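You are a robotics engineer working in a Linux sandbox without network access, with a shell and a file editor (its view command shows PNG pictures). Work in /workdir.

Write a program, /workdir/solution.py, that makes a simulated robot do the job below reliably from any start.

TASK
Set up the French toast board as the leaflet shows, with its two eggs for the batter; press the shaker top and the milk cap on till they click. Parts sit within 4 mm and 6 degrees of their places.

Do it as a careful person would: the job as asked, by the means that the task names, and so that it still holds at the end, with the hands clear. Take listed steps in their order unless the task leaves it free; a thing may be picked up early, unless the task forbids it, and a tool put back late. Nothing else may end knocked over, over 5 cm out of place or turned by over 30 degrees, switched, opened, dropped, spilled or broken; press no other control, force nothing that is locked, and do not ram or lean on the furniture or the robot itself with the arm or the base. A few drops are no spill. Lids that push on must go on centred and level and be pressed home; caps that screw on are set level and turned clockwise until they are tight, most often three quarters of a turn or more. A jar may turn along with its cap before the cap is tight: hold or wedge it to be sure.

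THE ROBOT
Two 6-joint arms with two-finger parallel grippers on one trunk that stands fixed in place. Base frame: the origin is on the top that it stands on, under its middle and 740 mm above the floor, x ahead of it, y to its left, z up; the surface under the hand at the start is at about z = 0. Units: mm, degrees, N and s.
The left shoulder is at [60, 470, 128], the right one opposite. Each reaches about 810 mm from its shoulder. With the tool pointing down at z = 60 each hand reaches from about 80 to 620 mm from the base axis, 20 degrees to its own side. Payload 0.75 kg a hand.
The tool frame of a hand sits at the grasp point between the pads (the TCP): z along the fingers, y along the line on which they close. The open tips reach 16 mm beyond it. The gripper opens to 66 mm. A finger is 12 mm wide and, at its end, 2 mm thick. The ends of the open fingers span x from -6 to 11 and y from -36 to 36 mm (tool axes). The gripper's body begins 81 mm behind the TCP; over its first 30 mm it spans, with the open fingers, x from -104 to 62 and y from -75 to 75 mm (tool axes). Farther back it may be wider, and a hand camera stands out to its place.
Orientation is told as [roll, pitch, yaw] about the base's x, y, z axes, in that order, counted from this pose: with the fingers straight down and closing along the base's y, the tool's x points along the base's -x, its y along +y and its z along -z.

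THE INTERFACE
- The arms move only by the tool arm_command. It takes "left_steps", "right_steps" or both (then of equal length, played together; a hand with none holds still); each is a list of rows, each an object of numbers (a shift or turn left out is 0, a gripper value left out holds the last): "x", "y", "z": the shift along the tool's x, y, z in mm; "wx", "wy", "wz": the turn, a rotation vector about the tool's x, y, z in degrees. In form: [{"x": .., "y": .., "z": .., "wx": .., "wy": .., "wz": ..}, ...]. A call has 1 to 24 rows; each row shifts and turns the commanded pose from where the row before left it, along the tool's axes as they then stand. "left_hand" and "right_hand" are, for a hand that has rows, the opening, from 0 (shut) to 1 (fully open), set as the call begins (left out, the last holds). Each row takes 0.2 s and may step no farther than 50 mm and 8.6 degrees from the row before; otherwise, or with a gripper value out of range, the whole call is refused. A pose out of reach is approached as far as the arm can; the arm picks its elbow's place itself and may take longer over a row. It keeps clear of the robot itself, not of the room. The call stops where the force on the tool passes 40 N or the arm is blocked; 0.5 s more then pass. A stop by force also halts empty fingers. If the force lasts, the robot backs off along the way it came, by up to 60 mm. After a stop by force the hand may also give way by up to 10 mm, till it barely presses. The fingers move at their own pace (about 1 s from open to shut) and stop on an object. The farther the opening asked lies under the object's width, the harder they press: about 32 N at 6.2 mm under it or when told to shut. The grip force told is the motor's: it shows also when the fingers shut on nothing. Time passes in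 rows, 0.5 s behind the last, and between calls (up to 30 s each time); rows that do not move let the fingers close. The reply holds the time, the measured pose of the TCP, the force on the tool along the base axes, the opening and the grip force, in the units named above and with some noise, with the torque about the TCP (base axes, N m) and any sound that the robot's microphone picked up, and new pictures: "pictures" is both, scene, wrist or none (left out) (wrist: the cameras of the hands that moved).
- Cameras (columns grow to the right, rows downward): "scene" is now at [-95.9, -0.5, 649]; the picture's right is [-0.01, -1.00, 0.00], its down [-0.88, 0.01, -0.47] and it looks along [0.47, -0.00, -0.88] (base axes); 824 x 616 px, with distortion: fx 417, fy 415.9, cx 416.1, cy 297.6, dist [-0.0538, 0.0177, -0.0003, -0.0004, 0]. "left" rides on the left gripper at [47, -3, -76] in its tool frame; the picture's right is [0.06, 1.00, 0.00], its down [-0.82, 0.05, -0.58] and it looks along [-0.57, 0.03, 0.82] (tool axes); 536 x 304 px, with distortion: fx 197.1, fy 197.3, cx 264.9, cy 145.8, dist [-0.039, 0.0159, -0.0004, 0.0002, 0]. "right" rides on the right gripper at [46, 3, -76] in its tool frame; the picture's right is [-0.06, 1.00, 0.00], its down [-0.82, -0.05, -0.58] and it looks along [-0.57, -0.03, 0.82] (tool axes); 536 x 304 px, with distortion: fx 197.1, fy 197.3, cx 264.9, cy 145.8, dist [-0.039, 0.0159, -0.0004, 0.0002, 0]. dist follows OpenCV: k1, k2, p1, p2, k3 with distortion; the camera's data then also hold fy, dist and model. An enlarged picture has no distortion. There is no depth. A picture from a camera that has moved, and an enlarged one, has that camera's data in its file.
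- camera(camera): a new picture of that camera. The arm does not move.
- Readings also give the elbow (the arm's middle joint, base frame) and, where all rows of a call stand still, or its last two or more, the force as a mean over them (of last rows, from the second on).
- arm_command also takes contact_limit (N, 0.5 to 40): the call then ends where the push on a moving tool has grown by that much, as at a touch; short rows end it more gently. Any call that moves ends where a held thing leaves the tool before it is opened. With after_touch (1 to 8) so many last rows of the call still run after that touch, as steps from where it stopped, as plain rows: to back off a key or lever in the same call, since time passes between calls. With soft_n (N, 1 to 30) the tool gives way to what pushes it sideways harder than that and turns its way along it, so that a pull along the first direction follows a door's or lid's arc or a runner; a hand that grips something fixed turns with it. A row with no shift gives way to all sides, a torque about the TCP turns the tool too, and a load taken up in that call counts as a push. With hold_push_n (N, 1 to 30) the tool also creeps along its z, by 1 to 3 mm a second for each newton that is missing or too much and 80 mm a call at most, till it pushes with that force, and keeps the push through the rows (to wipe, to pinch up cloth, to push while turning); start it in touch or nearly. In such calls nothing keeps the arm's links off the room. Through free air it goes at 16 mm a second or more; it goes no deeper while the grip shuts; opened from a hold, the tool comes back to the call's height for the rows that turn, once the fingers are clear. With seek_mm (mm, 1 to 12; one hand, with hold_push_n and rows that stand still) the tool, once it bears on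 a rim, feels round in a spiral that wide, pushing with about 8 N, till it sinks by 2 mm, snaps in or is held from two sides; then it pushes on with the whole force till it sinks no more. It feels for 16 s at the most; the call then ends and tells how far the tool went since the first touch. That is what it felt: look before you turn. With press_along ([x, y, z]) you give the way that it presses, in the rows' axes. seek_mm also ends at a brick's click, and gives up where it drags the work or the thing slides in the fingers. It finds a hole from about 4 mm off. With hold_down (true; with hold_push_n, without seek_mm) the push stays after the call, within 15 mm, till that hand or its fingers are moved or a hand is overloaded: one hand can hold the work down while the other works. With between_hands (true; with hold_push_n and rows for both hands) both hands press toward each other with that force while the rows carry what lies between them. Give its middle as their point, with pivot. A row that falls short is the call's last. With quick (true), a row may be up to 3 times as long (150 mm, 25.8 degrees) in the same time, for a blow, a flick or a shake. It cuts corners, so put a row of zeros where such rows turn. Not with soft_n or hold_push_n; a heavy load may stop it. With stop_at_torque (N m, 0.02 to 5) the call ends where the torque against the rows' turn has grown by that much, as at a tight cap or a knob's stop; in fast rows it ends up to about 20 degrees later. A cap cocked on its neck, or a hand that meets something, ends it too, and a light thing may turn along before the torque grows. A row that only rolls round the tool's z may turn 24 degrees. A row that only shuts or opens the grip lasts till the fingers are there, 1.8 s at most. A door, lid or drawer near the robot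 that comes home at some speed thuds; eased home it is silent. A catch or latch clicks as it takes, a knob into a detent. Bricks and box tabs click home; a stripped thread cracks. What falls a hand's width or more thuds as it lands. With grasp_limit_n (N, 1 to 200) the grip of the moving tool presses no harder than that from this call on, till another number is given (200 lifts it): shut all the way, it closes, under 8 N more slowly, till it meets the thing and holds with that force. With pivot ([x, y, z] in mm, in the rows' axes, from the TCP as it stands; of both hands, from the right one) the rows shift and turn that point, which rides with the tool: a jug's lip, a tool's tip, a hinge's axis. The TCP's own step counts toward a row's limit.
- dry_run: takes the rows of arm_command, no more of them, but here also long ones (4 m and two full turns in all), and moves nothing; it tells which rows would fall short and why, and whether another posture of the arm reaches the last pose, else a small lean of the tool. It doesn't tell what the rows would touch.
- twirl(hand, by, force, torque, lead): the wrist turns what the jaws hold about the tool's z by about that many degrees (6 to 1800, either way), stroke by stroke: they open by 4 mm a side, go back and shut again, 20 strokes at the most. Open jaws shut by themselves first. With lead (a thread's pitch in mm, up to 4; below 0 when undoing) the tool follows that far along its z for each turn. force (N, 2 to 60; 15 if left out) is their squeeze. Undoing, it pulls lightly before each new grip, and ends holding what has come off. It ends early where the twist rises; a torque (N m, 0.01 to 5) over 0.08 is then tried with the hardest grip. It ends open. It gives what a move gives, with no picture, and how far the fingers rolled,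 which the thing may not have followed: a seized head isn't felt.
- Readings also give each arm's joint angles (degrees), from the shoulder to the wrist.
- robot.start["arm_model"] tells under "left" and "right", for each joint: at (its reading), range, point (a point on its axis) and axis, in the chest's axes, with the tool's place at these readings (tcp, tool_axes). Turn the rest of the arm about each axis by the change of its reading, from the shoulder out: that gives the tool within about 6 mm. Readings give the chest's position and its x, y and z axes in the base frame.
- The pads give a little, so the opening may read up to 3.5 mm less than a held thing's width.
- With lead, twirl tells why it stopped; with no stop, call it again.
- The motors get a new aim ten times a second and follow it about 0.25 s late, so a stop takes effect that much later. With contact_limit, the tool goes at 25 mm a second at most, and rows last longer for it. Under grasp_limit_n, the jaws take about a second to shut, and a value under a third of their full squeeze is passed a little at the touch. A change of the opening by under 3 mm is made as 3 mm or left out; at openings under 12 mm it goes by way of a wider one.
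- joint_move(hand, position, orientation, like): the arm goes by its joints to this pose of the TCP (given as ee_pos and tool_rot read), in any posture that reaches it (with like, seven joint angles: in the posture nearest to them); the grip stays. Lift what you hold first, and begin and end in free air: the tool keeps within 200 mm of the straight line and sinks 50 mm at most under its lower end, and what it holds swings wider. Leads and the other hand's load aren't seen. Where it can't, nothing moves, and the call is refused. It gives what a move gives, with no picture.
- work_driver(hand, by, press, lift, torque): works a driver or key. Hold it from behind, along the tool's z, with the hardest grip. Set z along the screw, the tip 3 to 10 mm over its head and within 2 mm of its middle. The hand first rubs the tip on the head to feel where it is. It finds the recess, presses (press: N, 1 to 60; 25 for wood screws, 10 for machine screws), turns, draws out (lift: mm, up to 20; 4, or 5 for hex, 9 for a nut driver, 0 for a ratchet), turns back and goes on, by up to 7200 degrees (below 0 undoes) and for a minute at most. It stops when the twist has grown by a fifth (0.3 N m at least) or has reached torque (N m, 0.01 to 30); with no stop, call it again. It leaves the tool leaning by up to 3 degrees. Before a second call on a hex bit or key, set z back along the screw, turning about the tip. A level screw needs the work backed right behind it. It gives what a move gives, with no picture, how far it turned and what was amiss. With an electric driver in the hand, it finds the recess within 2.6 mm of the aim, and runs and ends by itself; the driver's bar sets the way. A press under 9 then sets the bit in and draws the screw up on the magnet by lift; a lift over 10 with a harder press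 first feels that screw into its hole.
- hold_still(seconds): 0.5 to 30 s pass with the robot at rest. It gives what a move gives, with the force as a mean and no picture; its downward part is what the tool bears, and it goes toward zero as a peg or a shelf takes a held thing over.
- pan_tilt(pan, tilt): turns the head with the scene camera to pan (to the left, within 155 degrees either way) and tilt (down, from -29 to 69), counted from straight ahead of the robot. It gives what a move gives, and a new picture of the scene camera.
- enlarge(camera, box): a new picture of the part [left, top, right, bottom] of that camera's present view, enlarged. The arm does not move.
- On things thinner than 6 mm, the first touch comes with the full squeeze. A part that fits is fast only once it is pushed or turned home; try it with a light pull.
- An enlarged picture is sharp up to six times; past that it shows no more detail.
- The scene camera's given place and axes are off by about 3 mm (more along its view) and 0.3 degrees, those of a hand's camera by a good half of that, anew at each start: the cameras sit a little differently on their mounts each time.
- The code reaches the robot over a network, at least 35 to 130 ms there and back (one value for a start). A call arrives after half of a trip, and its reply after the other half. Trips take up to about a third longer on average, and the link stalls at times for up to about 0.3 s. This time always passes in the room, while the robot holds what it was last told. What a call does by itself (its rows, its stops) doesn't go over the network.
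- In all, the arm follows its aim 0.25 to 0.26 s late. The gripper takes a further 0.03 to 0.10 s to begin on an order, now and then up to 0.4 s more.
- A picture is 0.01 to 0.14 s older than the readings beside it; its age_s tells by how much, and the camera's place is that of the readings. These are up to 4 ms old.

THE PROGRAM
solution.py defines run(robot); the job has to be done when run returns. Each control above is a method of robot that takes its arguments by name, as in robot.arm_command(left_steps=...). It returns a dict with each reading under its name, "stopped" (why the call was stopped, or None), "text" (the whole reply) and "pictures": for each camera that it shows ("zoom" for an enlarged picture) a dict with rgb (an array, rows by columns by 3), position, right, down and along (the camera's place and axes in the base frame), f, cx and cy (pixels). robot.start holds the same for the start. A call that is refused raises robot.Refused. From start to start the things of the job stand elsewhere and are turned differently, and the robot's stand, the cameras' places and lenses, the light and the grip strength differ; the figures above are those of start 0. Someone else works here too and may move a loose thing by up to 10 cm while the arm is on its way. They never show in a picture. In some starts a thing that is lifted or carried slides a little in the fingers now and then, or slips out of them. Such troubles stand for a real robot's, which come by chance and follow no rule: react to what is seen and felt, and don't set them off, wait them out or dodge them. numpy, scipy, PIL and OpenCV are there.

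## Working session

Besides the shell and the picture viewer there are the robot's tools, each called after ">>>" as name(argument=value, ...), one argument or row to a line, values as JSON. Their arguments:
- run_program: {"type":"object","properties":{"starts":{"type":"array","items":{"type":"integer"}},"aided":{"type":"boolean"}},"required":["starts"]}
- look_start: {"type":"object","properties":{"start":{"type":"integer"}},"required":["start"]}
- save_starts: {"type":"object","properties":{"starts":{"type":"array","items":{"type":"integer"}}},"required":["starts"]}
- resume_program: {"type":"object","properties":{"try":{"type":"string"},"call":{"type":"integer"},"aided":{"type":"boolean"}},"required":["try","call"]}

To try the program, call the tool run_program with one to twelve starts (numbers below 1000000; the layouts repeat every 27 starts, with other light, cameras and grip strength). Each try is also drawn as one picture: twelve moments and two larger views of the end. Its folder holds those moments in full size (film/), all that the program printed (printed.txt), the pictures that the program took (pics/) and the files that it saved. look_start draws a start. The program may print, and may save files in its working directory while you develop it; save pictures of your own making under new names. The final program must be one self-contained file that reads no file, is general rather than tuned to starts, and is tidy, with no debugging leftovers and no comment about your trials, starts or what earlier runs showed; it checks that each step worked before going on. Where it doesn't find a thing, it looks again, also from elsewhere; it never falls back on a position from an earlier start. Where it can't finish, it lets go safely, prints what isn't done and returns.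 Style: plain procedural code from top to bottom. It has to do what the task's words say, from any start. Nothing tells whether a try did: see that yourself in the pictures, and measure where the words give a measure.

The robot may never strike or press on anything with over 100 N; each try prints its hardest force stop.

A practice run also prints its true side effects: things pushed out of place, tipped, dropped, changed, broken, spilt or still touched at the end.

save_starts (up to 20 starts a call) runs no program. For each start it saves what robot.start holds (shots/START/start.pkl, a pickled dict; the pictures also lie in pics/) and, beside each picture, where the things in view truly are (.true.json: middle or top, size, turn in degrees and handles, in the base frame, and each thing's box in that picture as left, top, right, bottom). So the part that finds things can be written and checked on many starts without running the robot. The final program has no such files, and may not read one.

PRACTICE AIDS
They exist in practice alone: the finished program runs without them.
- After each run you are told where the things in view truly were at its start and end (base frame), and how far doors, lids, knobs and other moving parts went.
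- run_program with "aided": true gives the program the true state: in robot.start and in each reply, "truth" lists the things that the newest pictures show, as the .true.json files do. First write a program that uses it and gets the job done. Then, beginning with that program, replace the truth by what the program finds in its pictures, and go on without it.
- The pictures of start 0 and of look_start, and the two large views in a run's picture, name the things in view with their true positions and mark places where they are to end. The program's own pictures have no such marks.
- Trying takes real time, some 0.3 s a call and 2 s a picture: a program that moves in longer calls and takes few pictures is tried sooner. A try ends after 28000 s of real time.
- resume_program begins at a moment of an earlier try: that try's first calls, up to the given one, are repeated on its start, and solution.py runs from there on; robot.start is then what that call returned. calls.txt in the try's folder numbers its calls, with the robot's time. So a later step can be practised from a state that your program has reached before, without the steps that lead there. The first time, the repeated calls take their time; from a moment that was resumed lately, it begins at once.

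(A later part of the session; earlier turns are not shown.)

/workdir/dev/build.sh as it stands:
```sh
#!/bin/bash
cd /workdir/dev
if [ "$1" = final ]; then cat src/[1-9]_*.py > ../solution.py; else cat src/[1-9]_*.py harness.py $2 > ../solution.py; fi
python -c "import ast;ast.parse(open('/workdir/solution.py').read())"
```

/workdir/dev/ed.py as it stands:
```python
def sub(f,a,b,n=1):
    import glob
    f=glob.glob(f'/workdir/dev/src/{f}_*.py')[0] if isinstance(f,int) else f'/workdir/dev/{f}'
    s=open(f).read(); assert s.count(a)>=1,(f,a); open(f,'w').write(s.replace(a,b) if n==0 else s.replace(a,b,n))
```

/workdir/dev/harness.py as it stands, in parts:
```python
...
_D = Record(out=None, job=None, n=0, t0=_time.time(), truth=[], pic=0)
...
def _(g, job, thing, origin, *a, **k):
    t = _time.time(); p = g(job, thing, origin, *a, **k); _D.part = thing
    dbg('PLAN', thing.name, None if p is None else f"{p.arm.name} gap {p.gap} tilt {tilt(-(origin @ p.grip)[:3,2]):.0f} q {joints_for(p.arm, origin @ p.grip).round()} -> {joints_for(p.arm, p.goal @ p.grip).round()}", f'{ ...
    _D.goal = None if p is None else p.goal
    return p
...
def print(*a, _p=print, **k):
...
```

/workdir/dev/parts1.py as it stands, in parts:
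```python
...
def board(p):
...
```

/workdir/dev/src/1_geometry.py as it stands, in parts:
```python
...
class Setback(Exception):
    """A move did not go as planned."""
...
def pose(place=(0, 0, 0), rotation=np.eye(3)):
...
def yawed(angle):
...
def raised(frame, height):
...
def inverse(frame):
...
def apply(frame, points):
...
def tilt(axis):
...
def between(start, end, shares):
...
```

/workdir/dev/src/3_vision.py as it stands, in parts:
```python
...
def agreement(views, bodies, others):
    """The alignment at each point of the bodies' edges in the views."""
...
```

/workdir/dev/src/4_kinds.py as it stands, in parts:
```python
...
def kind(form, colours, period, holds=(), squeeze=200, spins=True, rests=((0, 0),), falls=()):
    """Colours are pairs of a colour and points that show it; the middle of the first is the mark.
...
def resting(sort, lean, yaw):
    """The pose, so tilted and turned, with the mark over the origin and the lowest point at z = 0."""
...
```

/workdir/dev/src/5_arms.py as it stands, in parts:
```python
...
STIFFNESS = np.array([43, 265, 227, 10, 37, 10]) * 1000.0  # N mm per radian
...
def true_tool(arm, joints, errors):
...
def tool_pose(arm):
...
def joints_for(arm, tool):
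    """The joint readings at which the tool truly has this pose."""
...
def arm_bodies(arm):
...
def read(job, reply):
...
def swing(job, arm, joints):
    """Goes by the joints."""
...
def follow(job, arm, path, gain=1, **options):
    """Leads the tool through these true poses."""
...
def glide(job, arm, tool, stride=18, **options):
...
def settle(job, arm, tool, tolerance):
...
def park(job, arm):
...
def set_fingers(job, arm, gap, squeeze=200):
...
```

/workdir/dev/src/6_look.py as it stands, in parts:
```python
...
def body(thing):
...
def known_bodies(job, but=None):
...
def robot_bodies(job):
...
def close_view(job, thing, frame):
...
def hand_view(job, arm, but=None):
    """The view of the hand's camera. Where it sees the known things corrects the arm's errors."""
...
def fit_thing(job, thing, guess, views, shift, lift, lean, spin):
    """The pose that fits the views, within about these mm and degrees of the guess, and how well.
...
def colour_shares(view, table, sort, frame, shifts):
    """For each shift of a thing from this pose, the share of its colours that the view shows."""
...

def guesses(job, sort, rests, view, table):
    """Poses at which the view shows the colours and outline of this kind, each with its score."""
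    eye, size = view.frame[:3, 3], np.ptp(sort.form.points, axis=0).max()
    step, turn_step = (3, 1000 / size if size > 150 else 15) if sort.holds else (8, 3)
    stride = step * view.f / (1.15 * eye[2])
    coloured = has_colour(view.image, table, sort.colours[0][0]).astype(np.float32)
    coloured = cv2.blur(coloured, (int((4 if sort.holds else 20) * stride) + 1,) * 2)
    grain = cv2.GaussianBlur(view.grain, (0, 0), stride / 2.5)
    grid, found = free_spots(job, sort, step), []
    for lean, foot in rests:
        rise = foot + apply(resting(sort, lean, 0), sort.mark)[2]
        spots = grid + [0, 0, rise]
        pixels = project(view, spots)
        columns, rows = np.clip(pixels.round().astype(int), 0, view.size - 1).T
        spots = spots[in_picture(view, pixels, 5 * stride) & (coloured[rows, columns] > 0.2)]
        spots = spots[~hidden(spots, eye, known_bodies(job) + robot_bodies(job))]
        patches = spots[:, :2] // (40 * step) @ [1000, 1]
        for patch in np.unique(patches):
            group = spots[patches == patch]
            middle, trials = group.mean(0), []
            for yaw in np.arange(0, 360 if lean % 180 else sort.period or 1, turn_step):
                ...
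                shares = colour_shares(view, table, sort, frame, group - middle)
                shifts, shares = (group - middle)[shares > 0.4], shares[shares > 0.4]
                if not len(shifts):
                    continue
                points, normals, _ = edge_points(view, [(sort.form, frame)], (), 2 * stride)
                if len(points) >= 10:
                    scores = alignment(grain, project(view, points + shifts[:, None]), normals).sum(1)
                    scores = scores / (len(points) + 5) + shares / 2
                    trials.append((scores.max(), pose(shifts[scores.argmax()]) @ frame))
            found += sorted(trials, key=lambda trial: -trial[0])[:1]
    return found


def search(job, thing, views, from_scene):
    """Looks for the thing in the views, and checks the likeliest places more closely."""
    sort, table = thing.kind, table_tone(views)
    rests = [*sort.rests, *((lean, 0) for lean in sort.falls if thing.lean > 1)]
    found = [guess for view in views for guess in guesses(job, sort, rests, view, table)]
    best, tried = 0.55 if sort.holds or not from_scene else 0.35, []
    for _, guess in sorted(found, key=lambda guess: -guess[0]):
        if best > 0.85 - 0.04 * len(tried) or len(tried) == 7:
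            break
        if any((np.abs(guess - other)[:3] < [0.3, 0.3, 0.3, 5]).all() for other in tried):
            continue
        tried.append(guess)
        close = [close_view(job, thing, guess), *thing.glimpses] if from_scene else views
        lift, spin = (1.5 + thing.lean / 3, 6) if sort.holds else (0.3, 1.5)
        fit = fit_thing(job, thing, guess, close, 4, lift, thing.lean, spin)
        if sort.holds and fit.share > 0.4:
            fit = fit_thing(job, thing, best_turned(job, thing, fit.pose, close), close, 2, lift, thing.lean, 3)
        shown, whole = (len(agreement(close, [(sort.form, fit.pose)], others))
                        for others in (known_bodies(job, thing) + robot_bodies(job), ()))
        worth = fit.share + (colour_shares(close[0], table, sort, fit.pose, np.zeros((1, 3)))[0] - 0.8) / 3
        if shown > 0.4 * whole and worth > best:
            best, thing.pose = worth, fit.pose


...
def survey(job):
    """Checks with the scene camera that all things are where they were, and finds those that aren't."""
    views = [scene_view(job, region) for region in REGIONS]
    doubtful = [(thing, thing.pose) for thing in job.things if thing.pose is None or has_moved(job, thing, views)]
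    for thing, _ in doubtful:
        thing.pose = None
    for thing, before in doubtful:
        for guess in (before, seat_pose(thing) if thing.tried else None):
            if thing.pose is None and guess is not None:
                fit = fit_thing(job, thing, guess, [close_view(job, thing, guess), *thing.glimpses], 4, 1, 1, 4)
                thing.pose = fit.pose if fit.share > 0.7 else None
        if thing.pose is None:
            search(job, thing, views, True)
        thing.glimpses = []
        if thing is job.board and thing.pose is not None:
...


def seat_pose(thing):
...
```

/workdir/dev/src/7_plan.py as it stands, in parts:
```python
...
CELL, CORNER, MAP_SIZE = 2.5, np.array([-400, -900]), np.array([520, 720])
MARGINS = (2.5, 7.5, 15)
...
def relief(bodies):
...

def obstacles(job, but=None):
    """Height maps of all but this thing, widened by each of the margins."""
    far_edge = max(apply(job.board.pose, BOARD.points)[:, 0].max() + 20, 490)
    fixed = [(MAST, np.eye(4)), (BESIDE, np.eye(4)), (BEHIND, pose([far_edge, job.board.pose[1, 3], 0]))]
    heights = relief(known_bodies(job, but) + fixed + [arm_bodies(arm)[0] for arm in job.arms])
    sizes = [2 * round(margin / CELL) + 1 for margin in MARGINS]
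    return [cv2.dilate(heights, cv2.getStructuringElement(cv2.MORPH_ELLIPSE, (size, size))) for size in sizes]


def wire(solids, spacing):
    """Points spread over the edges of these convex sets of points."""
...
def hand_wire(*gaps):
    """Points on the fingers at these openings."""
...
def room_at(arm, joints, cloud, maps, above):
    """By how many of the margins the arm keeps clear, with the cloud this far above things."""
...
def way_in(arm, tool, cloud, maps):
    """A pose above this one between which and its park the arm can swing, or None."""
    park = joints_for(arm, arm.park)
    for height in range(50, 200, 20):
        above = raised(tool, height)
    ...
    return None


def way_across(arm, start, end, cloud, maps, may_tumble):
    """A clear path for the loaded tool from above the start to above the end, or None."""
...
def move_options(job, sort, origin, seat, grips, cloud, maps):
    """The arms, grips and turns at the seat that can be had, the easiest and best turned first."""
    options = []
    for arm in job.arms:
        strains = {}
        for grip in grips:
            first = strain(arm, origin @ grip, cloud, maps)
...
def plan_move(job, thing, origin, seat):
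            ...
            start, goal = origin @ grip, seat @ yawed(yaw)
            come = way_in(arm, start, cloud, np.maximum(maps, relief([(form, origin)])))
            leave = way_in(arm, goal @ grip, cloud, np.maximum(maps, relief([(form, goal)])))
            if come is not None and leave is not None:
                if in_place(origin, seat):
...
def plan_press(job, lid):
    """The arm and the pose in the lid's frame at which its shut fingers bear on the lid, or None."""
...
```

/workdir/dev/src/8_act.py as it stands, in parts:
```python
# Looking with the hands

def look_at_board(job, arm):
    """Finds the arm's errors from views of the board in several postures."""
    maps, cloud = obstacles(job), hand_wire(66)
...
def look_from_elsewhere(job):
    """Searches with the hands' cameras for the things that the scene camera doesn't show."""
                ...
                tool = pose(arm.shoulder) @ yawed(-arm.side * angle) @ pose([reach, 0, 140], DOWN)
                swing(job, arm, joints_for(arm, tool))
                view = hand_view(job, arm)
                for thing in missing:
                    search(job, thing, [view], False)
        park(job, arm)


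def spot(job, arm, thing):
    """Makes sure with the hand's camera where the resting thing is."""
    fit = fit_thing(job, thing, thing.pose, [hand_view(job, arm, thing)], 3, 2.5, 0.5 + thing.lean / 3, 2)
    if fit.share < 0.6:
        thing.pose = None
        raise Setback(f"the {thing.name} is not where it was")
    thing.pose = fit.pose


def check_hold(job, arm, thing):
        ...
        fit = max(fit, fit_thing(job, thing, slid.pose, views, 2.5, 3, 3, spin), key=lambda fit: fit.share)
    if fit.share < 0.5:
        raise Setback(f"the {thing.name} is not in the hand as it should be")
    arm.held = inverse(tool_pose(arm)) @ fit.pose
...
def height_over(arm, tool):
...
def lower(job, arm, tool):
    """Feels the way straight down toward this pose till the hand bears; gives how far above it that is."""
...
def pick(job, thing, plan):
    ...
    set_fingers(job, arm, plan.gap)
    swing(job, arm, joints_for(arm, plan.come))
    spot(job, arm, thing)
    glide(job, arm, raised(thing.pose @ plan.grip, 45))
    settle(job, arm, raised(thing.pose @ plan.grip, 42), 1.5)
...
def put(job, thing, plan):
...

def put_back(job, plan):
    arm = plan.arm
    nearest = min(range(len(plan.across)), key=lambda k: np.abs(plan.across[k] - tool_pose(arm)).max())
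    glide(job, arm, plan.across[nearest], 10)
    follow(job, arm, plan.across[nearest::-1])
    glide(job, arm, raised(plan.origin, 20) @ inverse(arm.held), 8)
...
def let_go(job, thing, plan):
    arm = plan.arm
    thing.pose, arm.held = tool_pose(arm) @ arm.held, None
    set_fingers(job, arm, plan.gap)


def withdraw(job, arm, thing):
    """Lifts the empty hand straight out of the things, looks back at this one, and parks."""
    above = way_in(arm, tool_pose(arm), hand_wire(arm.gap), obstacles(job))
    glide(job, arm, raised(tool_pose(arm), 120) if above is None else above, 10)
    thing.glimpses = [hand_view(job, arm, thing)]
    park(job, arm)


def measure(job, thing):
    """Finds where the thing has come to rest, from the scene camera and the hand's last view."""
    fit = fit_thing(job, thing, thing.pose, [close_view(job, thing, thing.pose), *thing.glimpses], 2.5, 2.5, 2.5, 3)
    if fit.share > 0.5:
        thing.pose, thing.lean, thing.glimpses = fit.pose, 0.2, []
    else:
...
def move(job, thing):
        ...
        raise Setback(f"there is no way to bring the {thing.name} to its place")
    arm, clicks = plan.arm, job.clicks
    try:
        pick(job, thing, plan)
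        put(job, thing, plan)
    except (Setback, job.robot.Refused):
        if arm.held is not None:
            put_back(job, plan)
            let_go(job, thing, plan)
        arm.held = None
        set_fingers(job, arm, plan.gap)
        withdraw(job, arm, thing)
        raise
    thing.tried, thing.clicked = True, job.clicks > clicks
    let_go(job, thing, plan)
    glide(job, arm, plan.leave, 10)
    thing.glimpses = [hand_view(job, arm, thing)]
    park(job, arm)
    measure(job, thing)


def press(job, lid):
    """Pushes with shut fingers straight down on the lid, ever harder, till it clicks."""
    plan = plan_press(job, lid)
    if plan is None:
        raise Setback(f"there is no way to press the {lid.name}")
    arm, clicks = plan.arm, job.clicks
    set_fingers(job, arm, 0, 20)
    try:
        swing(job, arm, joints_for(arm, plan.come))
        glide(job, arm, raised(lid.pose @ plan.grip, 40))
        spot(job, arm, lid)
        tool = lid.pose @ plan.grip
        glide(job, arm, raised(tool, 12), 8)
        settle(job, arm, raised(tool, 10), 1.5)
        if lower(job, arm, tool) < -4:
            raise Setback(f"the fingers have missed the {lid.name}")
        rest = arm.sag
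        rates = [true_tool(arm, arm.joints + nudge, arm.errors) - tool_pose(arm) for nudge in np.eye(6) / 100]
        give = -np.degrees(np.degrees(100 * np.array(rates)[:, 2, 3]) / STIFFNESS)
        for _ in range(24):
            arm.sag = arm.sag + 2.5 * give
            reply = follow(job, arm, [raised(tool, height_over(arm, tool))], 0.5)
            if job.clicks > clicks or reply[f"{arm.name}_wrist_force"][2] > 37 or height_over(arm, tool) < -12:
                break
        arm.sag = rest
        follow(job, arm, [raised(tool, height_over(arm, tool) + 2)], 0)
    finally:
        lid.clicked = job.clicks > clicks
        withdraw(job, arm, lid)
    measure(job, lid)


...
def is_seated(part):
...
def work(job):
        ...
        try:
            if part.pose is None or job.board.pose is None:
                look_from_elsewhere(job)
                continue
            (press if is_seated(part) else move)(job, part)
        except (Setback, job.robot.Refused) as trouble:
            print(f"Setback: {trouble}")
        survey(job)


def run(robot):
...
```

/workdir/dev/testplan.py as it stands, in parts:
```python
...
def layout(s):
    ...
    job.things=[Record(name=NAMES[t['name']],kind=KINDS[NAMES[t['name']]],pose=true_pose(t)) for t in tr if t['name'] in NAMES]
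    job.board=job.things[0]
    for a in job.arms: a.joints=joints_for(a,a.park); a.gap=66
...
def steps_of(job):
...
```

```bash
cd /workdir/dev; export PYTHONPATH=/workdir/dev; cat > /tmp/e2.py <<'EOF'
from ed import sub
# search: one rest at a time, the first preferred; the scene camera always has its say
sub(6,'''def guesses(job, sort, rests, view, table):
    """Poses at which the view shows the colours and outline of this kind, each with its score."""''',
'''def guesses(job, sort, rests, view, table):
    """Poses at which the view shows the colours and outline of this kind, with scores and handicaps."""''')
sub(6,'''        rise = foot + apply(resting(sort, lean, 0), sort.mark)[2]
''','''        rise = foot + apply(resting(sort, lean, 0), sort.mark)[2]
        handicap = 0.12 * ((lean, foot) != rests[0])
''')
sub(6,'''trials.append((scores.max(), pose(shifts[scores.argmax()]) @ frame))''','''trials.append((scores.max() - handicap, pose(shifts[scores.argmax()]) @ frame, handicap))''')
sub(6,'''    for _, guess in sorted(found''','''    for _, guess, handicap in sorted(found''')
sub(6,'''        close = [close_view(job, thing, guess), *thing.glimpses] if from_scene else views
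''','''        close = [close_view(job, thing, guess), *(thing.glimpses if from_scene else views)]
''')
sub(6,'''        worth = fit.share + (colour_shares(close[0], table, sort, fit.pose, np.zeros((1, 3)))[0] - 0.8) / 3
        if shown > 0.4 * whole and worth > best:
            best, thing.pose = worth, fit.pose
''','''        colours = colour_shares(close[not from_scene], table, sort, fit.pose, np.zeros((1, 3)))[0]
        worth = fit.share + (colours - 0.8) / 3 - handicap / 2
        if shown > 0.4 * whole and worth > best:
            best, thing.pose = worth, fit.pose
''')
sub(6,'''        shown, whole = (len(agreement(close, [(sort.form, fit.pose)], others))
                        for others in (known_bodies(job, thing) + robot_bodies(job), ()))
        colours = colour_shares(close[not from_scene], table, sort, fit.pose, np.zeros((1, 3)))[0]
''','''        best_view = close[0] if from_scene else views[0]
        shown, whole = (len(agreement([best_view], [(sort.form, fit.pose)], others))
                        for others in (known_bodies(job, thing) + robot_bodies(job), ()))
        colours = colour_shares(best_view, table, sort, fit.pose, np.zeros((1, 3)))[0]
''')
sub(6,'thing.pose = fit.pose if fit.share > 0.7 else None','thing.pose = fit.pose if fit.trust > 0.7 else None')
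# obstacles
sub(7,'''    heights = relief(known_bodies(job, but) + fixed + [arm_bodies(arm)[0] for arm in job.arms])
''','''    unseen = [(part.kind.form, seat_pose(part)) for part in job.parts
              if part.tried and part.pose is None and part is not but and part.base.pose is not None]
    heights = relief(known_bodies(job, but) + fixed + unseen + [arm_bodies(arm)[0] for arm in job.arms])
''')
sub(7,'''def way_across(''','''def way_out(arm, tool, cloud, maps, bodies):
    """The poses by which the open hand leaves these bodies, so that it can swing to its park, or None."""
    for back in (tool @ pose([0, 0, -40]), raised(tool, 10)):
        if all(room_at(arm, joints_for(arm, step), cloud, maps, 0) for step in between(tool, back, (0.3, 0.6, 1))):
            above = way_in(arm, raised(back, -30), cloud, with_bodies(maps, bodies))
            if above is not None:
                return [back, above]
    return None


def way_across(''')
sub(7,'''def obstacles(job, but=None):
    """Height maps of all but this thing, widened by each of the margins."""
''','''def widened(heights):
    sizes = [2 * round(margin / CELL) + 1 for margin in MARGINS]
    return [cv2.dilate(heights, cv2.getStructuringElement(cv2.MORPH_ELLIPSE, (size, size))) for size in sizes]


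def with_bodies(maps, bodies):
    return np.maximum(maps, widened(relief(bodies)))


def obstacles(job, but=None):
    """Height maps of all but this thing, widened by each of the margins."""
''')
sub(7,'''    heights = relief(known_bodies(job, but) + fixed + unseen + [arm_bodies(arm)[0] for arm in job.arms])
    sizes = [2 * round(margin / CELL) + 1 for margin in MARGINS]
    return [cv2.dilate(heights, cv2.getStructuringElement(cv2.MORPH_ELLIPSE, (size, size))) for size in sizes]
''','''    return widened(relief(known_bodies(job, but) + fixed + unseen + [arm_bodies(arm)[0] for arm in job.arms]))
''')
sub(7,'''            come = way_in(arm, start, cloud, np.maximum(maps, relief([(form, origin)])))
            leave = way_in(arm, goal @ grip, cloud, np.maximum(maps, relief([(form, goal)])))
''','''            come = way_in(arm, start, cloud, with_bodies(maps, [(form, origin)]))
            leave = way_out(arm, goal @ grip, cloud, maps, [(form, goal)])
''')
sub(7,'for height in range(50, 200, 20):','for height in range(50, 220, 20):')
sub('testplan.py',"job.board=job.things[0]","job.board=job.things[0]; job.parts=[]")
EOF
python /tmp/e2.py; (timeout 550 python testplan.py "range(0,27,2)" > /tmp/p0.txt 2>&1 & timeout 550 python testplan.py "range(1,27,2)" > /tmp/p1.txt 2>&1; wait); sort -n /tmp/p0.txt /tmp/p1.txt
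```

```text
    from base import *
    from base import *
    from models import *
    from models import *
    from parts1 import true_pose
    from parts1 import true_pose
    from vis import *
    from vis import *
    import numpy as np, pickle, cv2
    import numpy as np, pickle, cv2
  File "/workdir/dev/base.py", line 1, in <module>
  File "/workdir/dev/base.py", line 1, in <module>
  File "/workdir/dev/models.py", line 1, in <module>
  File "/workdir/dev/models.py", line 1, in <module>
  File "/workdir/dev/parts1.py", line 1, in <module>
  File "/workdir/dev/parts1.py", line 1, in <module>
  File "/workdir/dev/testplan.py", line 3, in <module>
  File "/workdir/dev/testplan.py", line 3, in <module>
  File "/workdir/dev/vis.py", line 1, in <module>
  File "/workdir/dev/vis.py", line 1, in <module>
ModuleNotFoundError: No module named 'cv2'
ModuleNotFoundError: No module named 'cv2'
Traceback (most recent call last):
Traceback (most recent call last):
```

```bash
cd /workdir/dev; echo "PYTHONPATH=$PYTHONPATH"; (timeout 550 python testplan.py "range(0,27,2)" > /tmp/p0.txt 2>&1 & timeout 550 python testplan.py "range(1,27,2)" > /tmp/p1.txt 2>&1; wait); sort -n /tmp/p0.txt /tmp/p1.txt
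```

```text
0 -172 tub:l18 tub:r16 egg:l0 egg:l12 milk:r42 cap:r32 shak:r22 top:r22 vani:r22 fork:l31/62 fork:l12/12 10
1 -97 tub:l14 tub:r22 egg:l0 egg:l12 milk:r12 cap:r22 shak:r0 top:r22 vani:r0 fork:l40/52! fork:r0/0 10
2 172 tub:r23 tub:l14 egg:l22 egg:l22 milk:r12 cap:r22 shak:r0 top:r0 vani:r0 fork:l40/52 fork:r32/32 fork:r32/32 7
3 -91 tub:l14 tub:r16 egg:l0 egg:l12 milk:r12 cap:r12 shak:r0 top:r12 vani:r0 fork:l52/38 fork:r0/0 12
4 -9 tub:l18 tub:r34 egg:l12 egg:l22 milk:r12 cap:r12 shak:r12 top:r12 vani:r12 fork:l31/62 fork:l32/32 fork:l32/32 9
5 178 tub:r15 tub:l16 egg:l12 egg:l0 milk:r22 cap:r22 shak:r22 top:r22 vani:r22 fork:l40/52 fork:l32/32 14
6 -89 tub:l16 tub:r15 egg:l12 egg:l12 milk:r22 cap:r22 shak:r0 top:r0 vani:r0 fork:l52/38! fork:r12/12 11
7 -4 tub:r16 tub:l14 egg:l22 egg:l0 milk:r0 cap:r0 shak:r0 top:r12 vani:r0 fork:l31/62 fork:r38/38 fork:r32/32 11
8 -179 tub:r15 tub:l14 egg:l32 egg:l22 milk:r0 cap:r22 shak:r0 top:r0 vani:r0 fork:l21/75! fork:r32/32 10
9 -94 tub:l14 tub:r18 egg:l0 egg:l12 milk:r12 cap:r22 shak:r0 top:r22 vani:r0 RELAY[180. -45.]l fork:l52/38 fork:r0/0 38
10 -95 tub:l15 tub:r15 egg:l0 egg:l12 milk:r32 cap:r22 shak:r0 top:r0 vani:r0 fork:l40/52 fork:r12/12 10
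11 -90 tub:l15 tub:r18 egg:l0 egg:l12 milk:r12 cap:r12 shak:r0 top:r12 vani:r0 fork:l52/38 fork:r0/0 12
12 -155 tub:l15 tub:r15 egg:l0 egg:l12 milk:r32 cap:r32 shak:r22 top:r12 vani:r12 fork:l40/52! fork:r32/32 fork:r32/32! 59
13 -91 tub:l18 tub:r15 egg:l12 egg:l12 milk:r32 cap:r32 shak:r12 top:r12 vani:r0 fork:l40/52 fork:r12/12 9
14 -92 tub:l14 tub:r23 egg:l0 egg:l12 milk:r12 cap:r12 shak:r0 top:r0 vani:r0 fork:l40/52! fork:r0/0 9
15 -158 tub:l15 tub:r14 egg:l12 egg:l12 milk:r0 cap:r12 shak:r0 top:r0 vani:r0 fork:l54/38 9
16 -15 tub:l14 tub:r20 egg:l12 egg:l22 milk:r12 cap:r12 shak:r12 top:r32! vani:r12 fork:l40/52 fork:l32/32 fork:r32/32 8
17 -93 tub:l14 tub:r18 egg:l0 egg:l12 milk:r12 cap:r12 shak:r0 top:r0 vani:r0 fork:l52/38 fork:r0/0 13
18 96 tub:r18 tub:l14 egg:l12 egg:l12 milk:r22 cap:r22 RELAY[380.   0.]r shak:l22 top:l32 vani:r54 vani:l0 fork:l47/45 18
19 -90 tub:l14 tub:r18 egg:l12 egg:l12 milk:r32 cap:r22 shak:r0 top:r0 vani:r0 fork:l52/38 fork:r12/12 11
20 0 tub:r15 tub:l18 egg:l22 RELAY[260.  80.]l egg:r12 milk:r0 cap:r12 shak:r0 top:r22 vani:r0 RELAY[305.  80.]l fork:r15/75 fork:r12/12 19
21 -90 tub:l14 tub:r18 egg:l0 egg:l12 milk:r12 cap:r12 shak:r0 top:r0 vani:r0 fork:l54/38 fork:r0/0 12
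22 -91 tub:l14 tub:r22 egg:l0 egg:l12 milk:r12 cap:r12 shak:r0 top:r0 vani:r0 fork:l52/38 fork:r0/0 8
23 -85 tub:l14 tub:r15 egg:l0 egg:l12 milk:r12 cap:r12 shak:r0 top:r0 vani:r0 fork:l54/38! fork:r0/0 11
24 -94 tub:l16 tub:r15 egg:l12 egg:l12 milk:r32 cap:r12 shak:r0 top:r12 vani:r0 fork:l52/38! fork:r12/12 11
25 172 tub:r15 tub:l18 egg:l12 egg:l0 milk:r32 cap:l32 shak:r22 top:r22 vani:r22 fork:l38/52 9
26 -91 tub:l16 tub:r15 egg:l12 egg:l12 milk:r32 cap:r12 shak:r0 top:r0 vani:r0 fork:l52/38 fork:r0/0 11
```

```bash
cd /workdir/dev; cat > e.py <<'EOF'
from ed import sub
sub(7,'for back in (tool @ pose([0, 0, -40]), raised(tool, 10)):','for back in (tool @ pose([0, 0, -40]), tool @ pose([0, 0, -90]), raised(tool, 10)):')
sub(8,'''def spot(job, arm, thing):
    """Makes sure with the hand's camera where the resting thing is."""
    fit = fit_thing(job, thing, thing.pose, [hand_view(job, arm, thing)], 3, 2.5, 0.5 + thing.lean / 3, 2)
    if fit.share < 0.6:
        thing.pose = None
        raise Setback(f"the {thing.name} is not where it was")
    thing.pose = fit.pose
''','''def spot(job, arm, thing, with_scene=False):
    """Makes sure with the hand's camera where the resting thing is."""
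    before, views = thing.pose, [hand_view(job, arm, thing)]
    if with_scene:
        views.append(close_view(job, thing, before))
    fit = fit_thing(job, thing, before, views, 3, 2.5 + with_scene, 0.5 + thing.lean / 3, 2)
    thing.pose = fit.pose if fit.trust > 0.55 else None
    if thing.pose is None or np.linalg.norm((thing.pose - before) @ [*thing.kind.mark, 1]) > 6:
        raise Setback(f"the {thing.name} is not where it was")
''')
sub(8,'''    swing(job, arm, joints_for(arm, plan.come))
    spot(job, arm, thing)
    glide(job, arm, raised(thing.pose @ plan.grip, 45))''','''    swing(job, arm, joints_for(arm, plan.come))
    spot(job, arm, thing, True)
    glide(job, arm, raised(thing.pose @ plan.grip, 45))''')
sub(8,'''    if fit.share < 0.5:
        raise Setback(f"the {thing.name} is not in the hand''','''    if fit.trust < 0.5:
        raise Setback(f"the {thing.name} is not in the hand''')
sub(8,'''    if fit.share > 0.5:
        thing.pose, thing.lean, thing.glimpses''','''    if fit.trust > 0.55:
        thing.pose, thing.lean, thing.glimpses''')
sub(8,'''def put_back(job, plan):
    arm = plan.arm
''','''def put_back(job, plan):
    arm = plan.arm
    if arm.held is None:
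        return
''')
sub(8,'''    thing.pose, arm.held = tool_pose(arm) @ arm.held, None
    set_fingers(job, arm, plan.gap)
''','''    if arm.held is not None:
        thing.pose, arm.held = tool_pose(arm) @ arm.held, None
    set_fingers(job, arm, plan.gap)
''')
sub(8,'''    """Lifts the empty hand straight out of the things, looks back at this one, and parks."""
    above = way_in(arm, tool_pose(arm), hand_wire(arm.gap), obstacles(job))
    glide(job, arm, raised(tool_pose(arm), 120) if above is None else above, 10)
    thing.glimpses = [hand_view(job, arm, thing)]
    park(job, arm)
''','''    """Takes the empty hand out from among the things, looks back at this one, and parks."""
    tool, there = tool_pose(arm), [] if thing.pose is None else [body(thing)]
    way = way_out(arm, tool, hand_wire(arm.gap), obstacles(job, thing), there)
    for waypoint in way or planned or [raised(tool, np.clip(260 - tool[2, 3], 0, 150))]:
        glide(job, arm, waypoint, 10)
    thing.glimpses = [hand_view(job, arm, thing)]
    park(job, arm)
'''.replace(' or planned',''))
sub(8,'''    arm, clicks = plan.arm, job.clicks
    try:
        pick(job, thing, plan)
        put(job, thing, plan)
    except (Setback, job.robot.Refused):
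        if arm.held is not None:
            put_back(job, plan)
            let_go(job, thing, plan)
        arm.held = None
        set_fingers(job, arm, plan.gap)
        withdraw(job, arm, thing)
        raise
    thing.tried, thing.clicked = True, job.clicks > clicks
    let_go(job, thing, plan)
    glide(job, arm, plan.leave, 10)
    thing.glimpses = [hand_view(job, arm, thing)]
    park(job, arm)
    measure(job, thing)
''','''    clicks = job.clicks
    if attempt(job, pick, thing, plan) and attempt(job, put, thing, plan):
        thing.tried, thing.clicked = True, job.clicks > clicks
    else:
        insist(job, put_back, plan)
    let_go(job, thing, plan)
    insist(job, withdraw, plan.arm, thing)
    measure(job, thing)
''')
sub(8,'''def measure(job, thing):
    """Finds where the thing has come to rest, from the scene camera and the hand's last view."""
''','''def measure(job, thing):
    """Finds where the thing has come to rest, from the scene camera and the hand's last view."""
    if thing.pose is None:
        return
''')
sub(8,'''def press(job, lid):
    """Pushes with shut fingers straight down on the lid, ever harder, till it clicks."""
    plan = plan_press(job, lid)
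    if plan is None:
        raise Setback(f"there is no way to press the {lid.name}")
    arm, clicks = plan.arm, job.clicks
    set_fingers(job, arm, 0, 20)
    try:
        swing(job, arm, joints_for(arm, plan.come))
        glide(job, arm, raised(lid.pose @ plan.grip, 40))
        spot(job, arm, lid)
        tool = lid.pose @ plan.grip
        glide(job, arm, raised(tool, 12), 8)
        settle(job, arm, raised(tool, 10), 1.5)
        if lower(job, arm, tool) < -4:
            raise Setback(f"the fingers have missed the {lid.name}")
        rest = arm.sag
        rates = [true_tool(arm, arm.joints + nudge, arm.errors) - tool_pose(arm) for nudge in np.eye(6) / 100]
        give = -np.degrees(np.degrees(100 * np.array(rates)[:, 2, 3]) / STIFFNESS)
        for _ in range(24):
            arm.sag = arm.sag + 2.5 * give
            reply = follow(job, arm, [raised(tool, height_over(arm, tool))], 0.5)
            if job.clicks > clicks or reply[f"{arm.name}_wrist_force"][2] > 37 or height_over(arm, tool) < -12:
                break
        arm.sag = rest
        follow(job, arm, [raised(tool, height_over(arm, tool) + 2)], 0)
    finally:
        lid.clicked = job.clicks > clicks
        withdraw(job, arm, lid)
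    measure(job, lid)
''','''def push_home(job, lid, plan):
    """Pushes with shut fingers straight down on the lid, ever harder, till it clicks."""
    arm, clicks = plan.arm, job.clicks
    set_fingers(job, arm, 0, 20)
    swing(job, arm, joints_for(arm, plan.come))
    glide(job, arm, raised(lid.pose @ plan.grip, 40))
    spot(job, arm, lid)
    tool = lid.pose @ plan.grip
    glide(job, arm, raised(tool, 12), 8)
    settle(job, arm, raised(tool, 10), 1.5)
    if lower(job, arm, tool) < -4:
        raise Setback(f"the fingers have missed the {lid.name}")
    rest = arm.sag
    rates = [true_tool(arm, arm.joints + nudge, arm.errors) - tool_pose(arm) for nudge in np.eye(6) / 100]
    give = -np.degrees(np.degrees(100 * np.array(rates)[:, 2, 3]) / STIFFNESS)
    try:
        for _ in range(24):
            arm.sag = arm.sag + 2.5 * give
            reply = follow(job, arm, [raised(tool, height_over(arm, tool))], 0.5)
            if job.clicks > clicks or reply[f"{arm.name}_wrist_force"][2] > 37 or height_over(arm, tool) < -12:
                break
    finally:
        arm.sag, arm.aim = rest, arm.aim if not reply["stopped"] else arm.joints + rest
    follow(job, arm, [raised(tool, height_over(arm, tool) + 2)], 0)


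def press(job, lid):
    plan = plan_press(job, lid)
    if plan is None:
        raise Setback(f"there is no way to press the {lid.name}")
    clicks = job.clicks
    attempt(job, push_home, lid, plan)
    lid.clicked = job.clicks > clicks
    insist(job, withdraw, plan.arm, lid)
    measure(job, lid)
''')
sub(8,'''# Looking with the hands
''','''def attempt(job, action, *arguments):
    """Carries the action out, and tells whether it went as planned."""
    try:
        action(job, *arguments)
    except (Setback, job.robot.Refused) as trouble:
        print(f"Setback: {trouble}")
        return False
    return True


def insist(job, action, *arguments):
    return any(attempt(job, action, *arguments) for _ in range(3))


# Looking with the hands
''')
sub(8,'''        try:
            if part.pose is None or job.board.pose is None:
                look_from_elsewhere(job)
                continue
            (press if is_seated(part) else move)(job, part)
        except (Setback, job.robot.Refused) as trouble:
            print(f"Setback: {trouble}")
        survey(job)
''','''        if part.pose is None or seat_pose(part) is None or job.board.pose is None:
            survey(job)
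            look_from_elsewhere(job)
        else:
            attempt(job, press if is_seated(part) else move, part)
            survey(job)
''')
EOF
python e.py; grep -n "arm.aim" src/*.py; python testplan.py "[9,12]"
```

```text
src/5_arms.py:82:    arm.aim = arm.joints + arm.sag if reply["stopped"] else aim
src/5_arms.py:104:        rows, before, command = [], arm.joints, links(arm, arm.aim)[2]
src/8_act.py:225:        arm.sag, arm.aim = rest, arm.aim if not reply["stopped"] else arm.joints + rest
9 -94 tub:l14 tub:r18 egg:l0 egg:l12 milk:r12 cap:r22 shak:r0 top:r22 vani:r0 RELAY[180. -45.]l fork:l52/38 fork:r0/0 36
12 -155 tub:l15 tub:r15 egg:l0 egg:l12 milk:r32 cap:r32 shak:r22 top:r12 vani:r12 fork:l40/52! fork:r32/32 fork:r32/32! 55
```

```bash
cd /workdir/dev; cat > e.py <<'EOF'
from ed import sub
sub(8,'''        arm.sag, arm.aim = rest, arm.aim if not reply["stopped"] else arm.joints + rest
''','''        arm.sag = rest
''')
EOF
python e.py; cat > t.py <<'EOF'
__name__='x'
exec(open('testplan.py').read())
job=layout(int(sys.argv[1])); st=steps_of(job)
for t,p in st[:-1]: t.pose=p
thing,seat=st[-1]; origin=thing.pose; form=thing.kind.form
maps = obstacles(job, thing)
load = wire([solid.points for solid in form.solids] + [form.points], 8)
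for (width, grips), spare in product(thing.kind.holds, (22, 11)):
    gap = min(max(width, 10) + spare, 66)
    cloud = hand_wire(gap, (gap + width) / 2, width)
    options = move_options(job, thing.kind, origin, seat, grips, cloud, maps)
    print(width,gap,len(options))
    for arm, grip, yaw in options[:6]:
        start, goal = origin @ grip, seat @ yawed(yaw)
        come = way_in(arm, start, cloud, with_bodies(maps, [(form, origin)]))
        leave = way_out(arm, goal @ grip, cloud, maps, [(form, goal)])
        across = way_across(arm, start, goal @ grip, np.vstack([cloud, apply(inverse(grip), load)]),maps, True)
        print(arm.name,yaw,joints_for(arm,start).round(),joints_for(arm,goal@grip).round(),come is not None,leave is not None,across is not None)
        if leave is None:
            back=goal@grip@pose([0,0,-40]); m=with_bodies(maps, [(form, goal)])
            for h in range(20,190,20):
                path=np.linspace(joints_for(arm,arm.park),joints_for(arm,raised(back,h)),20)
                print('     ',h,''.join(str(room_at(arm,j,cloud,m,25)) for j in path),path[-1].round())
EOF
python t.py 9 | head -50
```

```text
2.5 32 0
2.5 21 0
14.6 36.6 0
14.6 25.6 9
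left 225 [ 53.   7. 137. -39.  65. -11.] [ 83.  49.  53. -50.  51.  73.] True False False
      20 33333333333333333330 [ 86.  41.  58. -50.  54.  73.]
      40 33333333333333333330 [ 86.  41.  56. -48.  56.  70.]
      60 33333333333333333330 [ 86.  40.  53. -47.  59.  67.]
      80 33333333333333333330 [ 86.  40.  49. -45.  61.  64.]
      100 33333333333333333330 [ 86.  40.  45. -44.  64.  61.]
      120 33333333333333333330 [ 86.  41.  40. -42.  67.  57.]
      140 33333333333333333330 [ 86.  43.  32. -41.  72.  53.]
      160 33333333333333333330 [ 86.  48.  19. -39.  78.  48.]
      180 33333333333333333330 [ 86.  50.  11. -39.  82.  44.]
left 210 [ 51.  18. 126. -34.  80. 156.] [  75.   44.   55.  -10.   43. -164.] True True False
left 240 [ 47.  10. 130. -29.  70. -31.] [ 83.  49.  53. -50.  51.  73.] True False False
      20 33333333333333333330 [ 86.  41.  58. -50.  54.  73.]
      40 33333333333333333330 [ 86.  41.  56. -48.  56.  70.]
      60 33333333333333333330 [ 86.  40.  53. -47.  59.  67.]
      80 33333333333333333330 [ 86.  40.  49. -45.  61.  64.]
      100 33333333333333333330 [ 86.  40.  45. -44.  64.  61.]
      120 33333333333333333330 [ 86.  41.  40. -42.  67.  57.]
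      140 33333333333333333330 [ 86.  43.  32. -41.  72.  53.]
      160 33333333333333333330 [ 86.  48.  19. -39.  78.  48.]
      180 33333333333333333330 [ 86.  50.  11. -39.  82.  44.]
left 225 [ 47.  22. 121. -29.  85. 140.] [  75.   44.   55.  -10.   43. -164.] True True False
left 240 [ 46.   9. 131. -29.  70. 149.] [  83.   49.   54.  -51.   50. -106.] True False False
      20 33333333333333333330 [  86.   41.   60.  -50.   54. -106.]
      40 33333333333333333330 [  86.   40.   57.  -49.   56. -109.]
      60 33333333333333333330 [  86.   40.   54.  -47.   58. -112.]
      80 33333333333333333330 [  86.   40.   51.  -45.   61. -115.]
      100 33333333333333333330 [  86.   40.   47.  -44.   63. -118.]
      120 33333333333333333330 [  86.   40.   42.  -43.   67. -122.]
      140 33333333333333333330 [  86.   42.   35.  -41.   70. -125.]
      160 33333333333333333330 [  86.   45.   25.  -40.   76. -130.]
      180 33333333333333333330 [  86.   50.   11.  -39.   82. -136.]
left 240 [ 49.  14. 128. -32.  75. 153.] [  82.   51.   46.  -39.   56. -117.] True False True
      20 33333333333333333330 [  84.   44.   50.  -39.   60. -117.]
      40 33333333333333333330 [  84.   43.   47.  -38.   63. -120.]
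      60 33333333333333333330 [  84.   44.   43.  -37.   66. -123.]
      80 33333333333333333330 [  84.   44.   38.  -36.   70. -126.]
      100 33333333333333333330 [  84.   46.   30.  -35.   74. -129.]
      120 33333333333333333330 [  84.   52.   15.  -33.   82. -134.]
      140 33333333333333333330 [  84.   52.   11.  -33.   85. -136.]
      160 33333333333333333330 [  84.   51.   11.  -33.   86. -137.]
      180 33333333333333333330 [  84.   49.   11.  -33.   88. -138.]
14.6 36.6 4
left 180 [ 48.  22. 120. -28.  86. 140.] [ 65.  53.  38.  29.  63. 128.] True True False
left 165 [ 52.  18. 126. -33.  81. 156.] [ 65.  53.  38.  29.  63. 128.] True True False
left 210 [ 52.  18. 126. -33.  81. 156.] [  75.   43.   56.  -10.   43. -164.] True True False
```

```bash
cd /workdir/dev; cat > e.py <<'EOF'
from ed import sub
sub(7,'''def way_in(arm, tool, cloud, maps):
    """A pose above this one between which and its park the arm can swing, or None."""
    park = joints_for(arm, arm.park)
    for height in range(50, 220, 20):
        above = raised(tool, height)
        path = np.linspace(park, joints_for(arm, above), 20)
        if all(room_at(arm, joints, cloud, maps, 25) >= (2 if k > 18 else 1) for k, joints in enumerate(path)):
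            return above
    return None
''','''def can_swing(arm, tool, cloud, maps, above):
    """Whether the way by the joints between this pose and the park is clear, at first by so much."""
    first, last = joints_for(arm, tool), joints_for(arm, arm.park)
    return all(room_at(arm, first + share * (last - first), cloud, maps, min(above + 300 * share, 25)) >= 2
               for share in np.linspace(0, 1, 30) ** 1.5)


def way_in(arm, tool, cloud, maps):
    """A pose above this one to which the arm can swing from its park, or None."""
    tools = (raised(tool, height) for height in range(50, 220, 20))
    return next((tool for tool in tools if can_swing(arm, tool, cloud, maps, 25)), None)
''')
sub(7,'''    for back in (tool @ pose([0, 0, -40]), tool @ pose([0, 0, -90]), raised(tool, 10)):
        if all(room_at(arm, joints_for(arm, step), cloud, maps, 0) for step in between(tool, back, (0.3, 0.6, 1))):
            above = way_in(arm, raised(back, -30), cloud, with_bodies(maps, bodies))
            if above is not None:
                return [back, above]
    return None
''','''    crowded = with_bodies(maps, bodies)
    for above, back in product((25, 5), (tool @ pose([0, 0, -40]), raised(tool, 30))):
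        if all(room_at(arm, joints_for(arm, step), cloud, maps, 0) for step in between(tool, back, (0.3, 0.6, 1))):
            for height in range(20, 200, 20):
                if can_swing(arm, raised(back, height), cloud, crowded, above):
                    return [back, raised(back, height)]
    return None
''')
sub(7,'product((25, 5), (tool @ pose([0, 0, -40]), raised(tool, 30)))','product((25, 5), (tool @ pose([0, 0, -40]), raised(tool, 30)))')
sub(7,'for above, back in product((25, 5), (tool @ pose([0, 0, -40]), raised(tool, 30))):','for back, above in product((tool @ pose([0, 0, -40]), raised(tool, 30)), (25, 5)):')
sub(8,'for waypoint in way or [raised','for waypoint in way or [raised')
EOF
python e.py; (timeout 550 python testplan.py "range(0,27,2)" > /tmp/p0.txt 2>&1 & timeout 550 python testplan.py "range(1,27,2)" > /tmp/p1.txt 2>&1; wait); sort -n /tmp/p0.txt /tmp/p1.txt | sed -E 's/ (tub|egg|milk|cap|shak|top|vani):[lr][0-9]+\b( |$)/ /g; s/ (tub|egg|milk|cap|shak|top|vani):[lr][0-9]+\b( |$)/ /g; s/ (tub|egg|milk|cap|shak|top|vani):[lr][0-9]+\b( |$)/ /g'
```

```text
0 -172 top:r22 fork:l31/62 fork:l12/12 9
1 -97 top:r22 fork:l40/52! fork:r0/0 9
2 172 top:r0 fork:l40/52 fork:r32/32 fork:r32/32 7
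3 -91 top:r12 fork:l52/38 fork:r0/0 12
4 -9 top:r12 fork:l31/62 fork:l32/32 fork:l32/32 9
5 178 top:r32! fork:l40/52 fork:l32/32 17
6 -89 top:r0 fork:l52/38! fork:r12/12 10
7 -4 top:r12 fork:l31/62 fork:r38/38 fork:r32/32 11
8 -179 top:r0 fork:l21/75! fork:r32/32 9
9 -94 top:r22 RELAY[180. -45.]l fork:l52/38 fork:r0/0 35
10 -95 top:r0 fork:l40/52 fork:r12/12 9
11 -90 top:r12 fork:l52/38 fork:r0/0 12
12 -155 top:r12 fork:l40/52! fork:r32/32 fork:r32/32! 57
13 -91 top:r12 fork:l40/52 fork:r12/12 9
14 -92 top:r0 fork:l40/52! fork:r0/0 8
15 -158 top:r0 fork:l54/38 8
16 -15 top:r32! fork:l40/52 fork:l32/32 fork:r32/32 8
17 -93 top:r0 fork:l52/38 fork:r0/0 12
18 96 RELAY[380.   0.]r fork:l47/45 18
19 -90 top:r0 fork:l52/38 fork:r12/12 10
20 0 RELAY[260.  80.]l RELAY[305.  80.]l fork:r15/75 fork:r12/12 19
21 -90 top:r0 fork:l54/38 fork:r0/0 12
22 -91 top:r0 fork:l52/38 fork:r0/0 8
23 -85 top:r0 fork:l54/38! fork:r0/0 11
24 -94 top:r12 fork:l52/38! fork:r12/12 11
25 172 top:r22 fork:l38/52 9
26 -91 top:r0 fork:l52/38 fork:r0/0 12
```

```bash
cd /workdir/dev; python - <<'EOF'
s=open('t.py').read()
s=s.replace("for arm, grip, yaw in options[:6]:","for arm, grip, yaw in options[:12]:")
s=s[:s.index("        if leave is None:")]+'''        if leave is None and across:
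            tool=goal@grip; back=tool@pose([0,0,-40]); m=with_bodies(maps, [(form, goal)])
            print([room_at(arm, joints_for(arm, step), cloud, maps, 0) for step in between(tool, back, (0.3, 0.6, 1))], tilt(-tool[:3,2]), back[:3,3])
            for h in range(20,110,20):
                first,last=joints_for(arm,raised(back,h)),joints_for(arm,arm.park)
                print('     ',h,*[''.join(str(room_at(arm,first + share * (last - first), cloud, mm, min(5 + 300 * share, 25))) for share in np.linspace(0, 1, 30) ** 1.5) for mm in (m,maps)])
'''
open('t.py','w').write(s)
EOF
python t.py 9 | head -50
```

```text
2.5 32 0
2.5 21 0
14.6 36.6 0
14.6 25.6 9
left 225 [ 53.   7. 137. -39.  65. -11.] [ 83.  49.  53. -50.  51.  73.] True False False
left 210 [ 51.  18. 126. -34.  80. 156.] [  75.   44.   55.  -10.   43. -164.] True True False
left 240 [ 47.  10. 130. -29.  70. -31.] [ 83.  49.  53. -50.  51.  73.] True False False
left 225 [ 47.  22. 121. -29.  85. 140.] [  75.   44.   55.  -10.   43. -164.] True True False
left 240 [ 46.   9. 131. -29.  70. 149.] [  83.   49.   54.  -51.   50. -106.] True False False
left 240 [ 49.  14. 128. -32.  75. 153.] [  82.   51.   46.  -39.   56. -117.] True False True
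[np.int64(2), np.int64(1), np.int64(0)] 45.000000000000014 [ 230.8  -155.89  120.99]
      20 011233333333333333333333333333 012333333333333333333333333333
      40 011233333333333333333333333333 012333333333333333333333333333
      60 011233333333333333333333333333 012333333333333333333333333333
      80 011233333333333333333333333333 012333333333333333333333333333
      100 012233333333333333333333333333 012333333333333333333333333333
left 255 [ 42.  15. 123. -22.  78. -46.] [ 83.  49.  53. -50.  51.  73.] True False False
left 255 [ 41.  15. 124. -23.  78. 133.] [  83.   49.   54.  -51.   50. -106.] True False False
left 255 [ 45.  18. 122. -26.  82. 137.] [  82.   51.   46.  -39.   56. -117.] True False True
[np.int64(2), np.int64(1), np.int64(0)] 45.000000000000014 [ 230.8  -155.89  120.99]
      20 011133333333333333333333333333 012333333333333333333333333333
      40 011133333333333333333333333333 012333333333333333333333333333
      60 011233333333333333333333333333 012333333333333333333333333333
      80 011233333333333333333333333333 012333333333333333333333333333
      100 012233333333333333333333333333 012333333333333333333333333333
14.6 36.6 4
left 180 [ 48.  22. 120. -28.  86. 140.] [ 65.  53.  38.  29.  63. 128.] True True False
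left 165 [ 52.  18. 126. -33.  81. 156.] [ 65.  53.  38.  29.  63. 128.] True True False
left 210 [ 52.  18. 126. -33.  81. 156.] [  75.   43.   56.  -10.   43. -164.] True True False
left 225 [ 48.  22. 120. -28.  86. 140.] [  75.   43.   56.  -10.   43. -164.] True True False
14.6 25.6 15
left 180 [ 48.  22. 120. -28.  86. 140.] [ 65.  53.  38.  29.  63. 128.] True True False
left 195 [ 44.  27. 114. -25.  93. 126.] [ 65.  53.  38.  29.  63. 128.] True True False
left 165 [ 52.  18. 126. -33.  81. 156.] [ 65.  53.  38.  29.  63. 128.] True True False
left 210 [ 60.   6. 143. -49.  64.  11.] [ 83.  48.  54. -51.  51.  73.] True False False
left 225 [ 53.   6. 137. -38.  66. -11.] [ 83.  48.  54. -51.  51.  73.] True False False
left 210 [ 52.  18. 126. -33.  81. 156.] [  75.   43.   56.  -10.   43. -164.] True True False
left 240 [ 47.   9. 130. -29.  71. -31.] [ 83.  48.  54. -51.  51.  73.] True False False
left 240 [ 50.  14. 128. -31.  76. -27.] [ 82.  51.  46. -39.  57.  62.] True False True
[np.int64(2), np.int64(1), np.int64(0)] 45.000000000000014 [ 230.91 -155.96  126.52]
      20 012233333333333333333333333333 012333333333333333333333333333
      40 012233333333333333333333333333 012333333333333333333333333333
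      60 012233333333333333333333333333 012333333333333333333333333333
      80 012233333333333333333333333333 012333333333333333333333333333
      100 012333333333333333333333333333 012333333333333333333333333333
left 225 [ 48.  22. 120. -28.  86. 140.] [  75.   43.   56.  -10.   43. -164.] True True False
left 240 [ 49.  13. 128. -31.  76. 153.] [  82.   50.   47.  -39.   56. -117.] True False True
[np.int64(2), np.int64(0), np.int64(0)] 45.000000000000014 [ 228.56 -154.38  123.69]
      20 002233333333333333333333333333 002333333333333333333333333333
      40 002233333333333333333333333333 002333333333333333333333333333
```

```bash
cd /workdir/dev; cat > e.py <<'EOF'
from ed import sub
sub('harness.py','''    t = _time.time(); p = g(job, thing, origin, *a, **k); _D.part = thing
''','''    t = _time.time(); p = g(job, thing, origin, *a, **k); _D.part = thing
    if _sys._getframe(2).f_code.co_name == 'plan_relay' and (p is None or origin is not thing.pose): return p
''')
sub(8,'''                swing(job, arm, joints_for(arm, tool))
                view = hand_view(job, arm)
                for thing in missing:
                    search(job, thing, [view], False)
        park(job, arm)
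''','''                if attempt(job, swing, arm, joints_for(arm, tool)):
                    view = hand_view(job, arm)
                    for thing in missing:
                        search(job, thing, [view], False)
        insist(job, park, arm)
''')
sub(8,'''    for arm in job.arms:
        park(job, arm)
    job.whole''','''    for arm in job.arms:
        insist(job, park, arm)
    job.whole''')
sub(8,'''        look_at_board(job, arm)
    look_from''','''        if not attempt(job, look_at_board, arm):
            insist(job, park, arm)
    look_from''')
EOF
python e.py; ./build.sh
```

```text
(no output)
```

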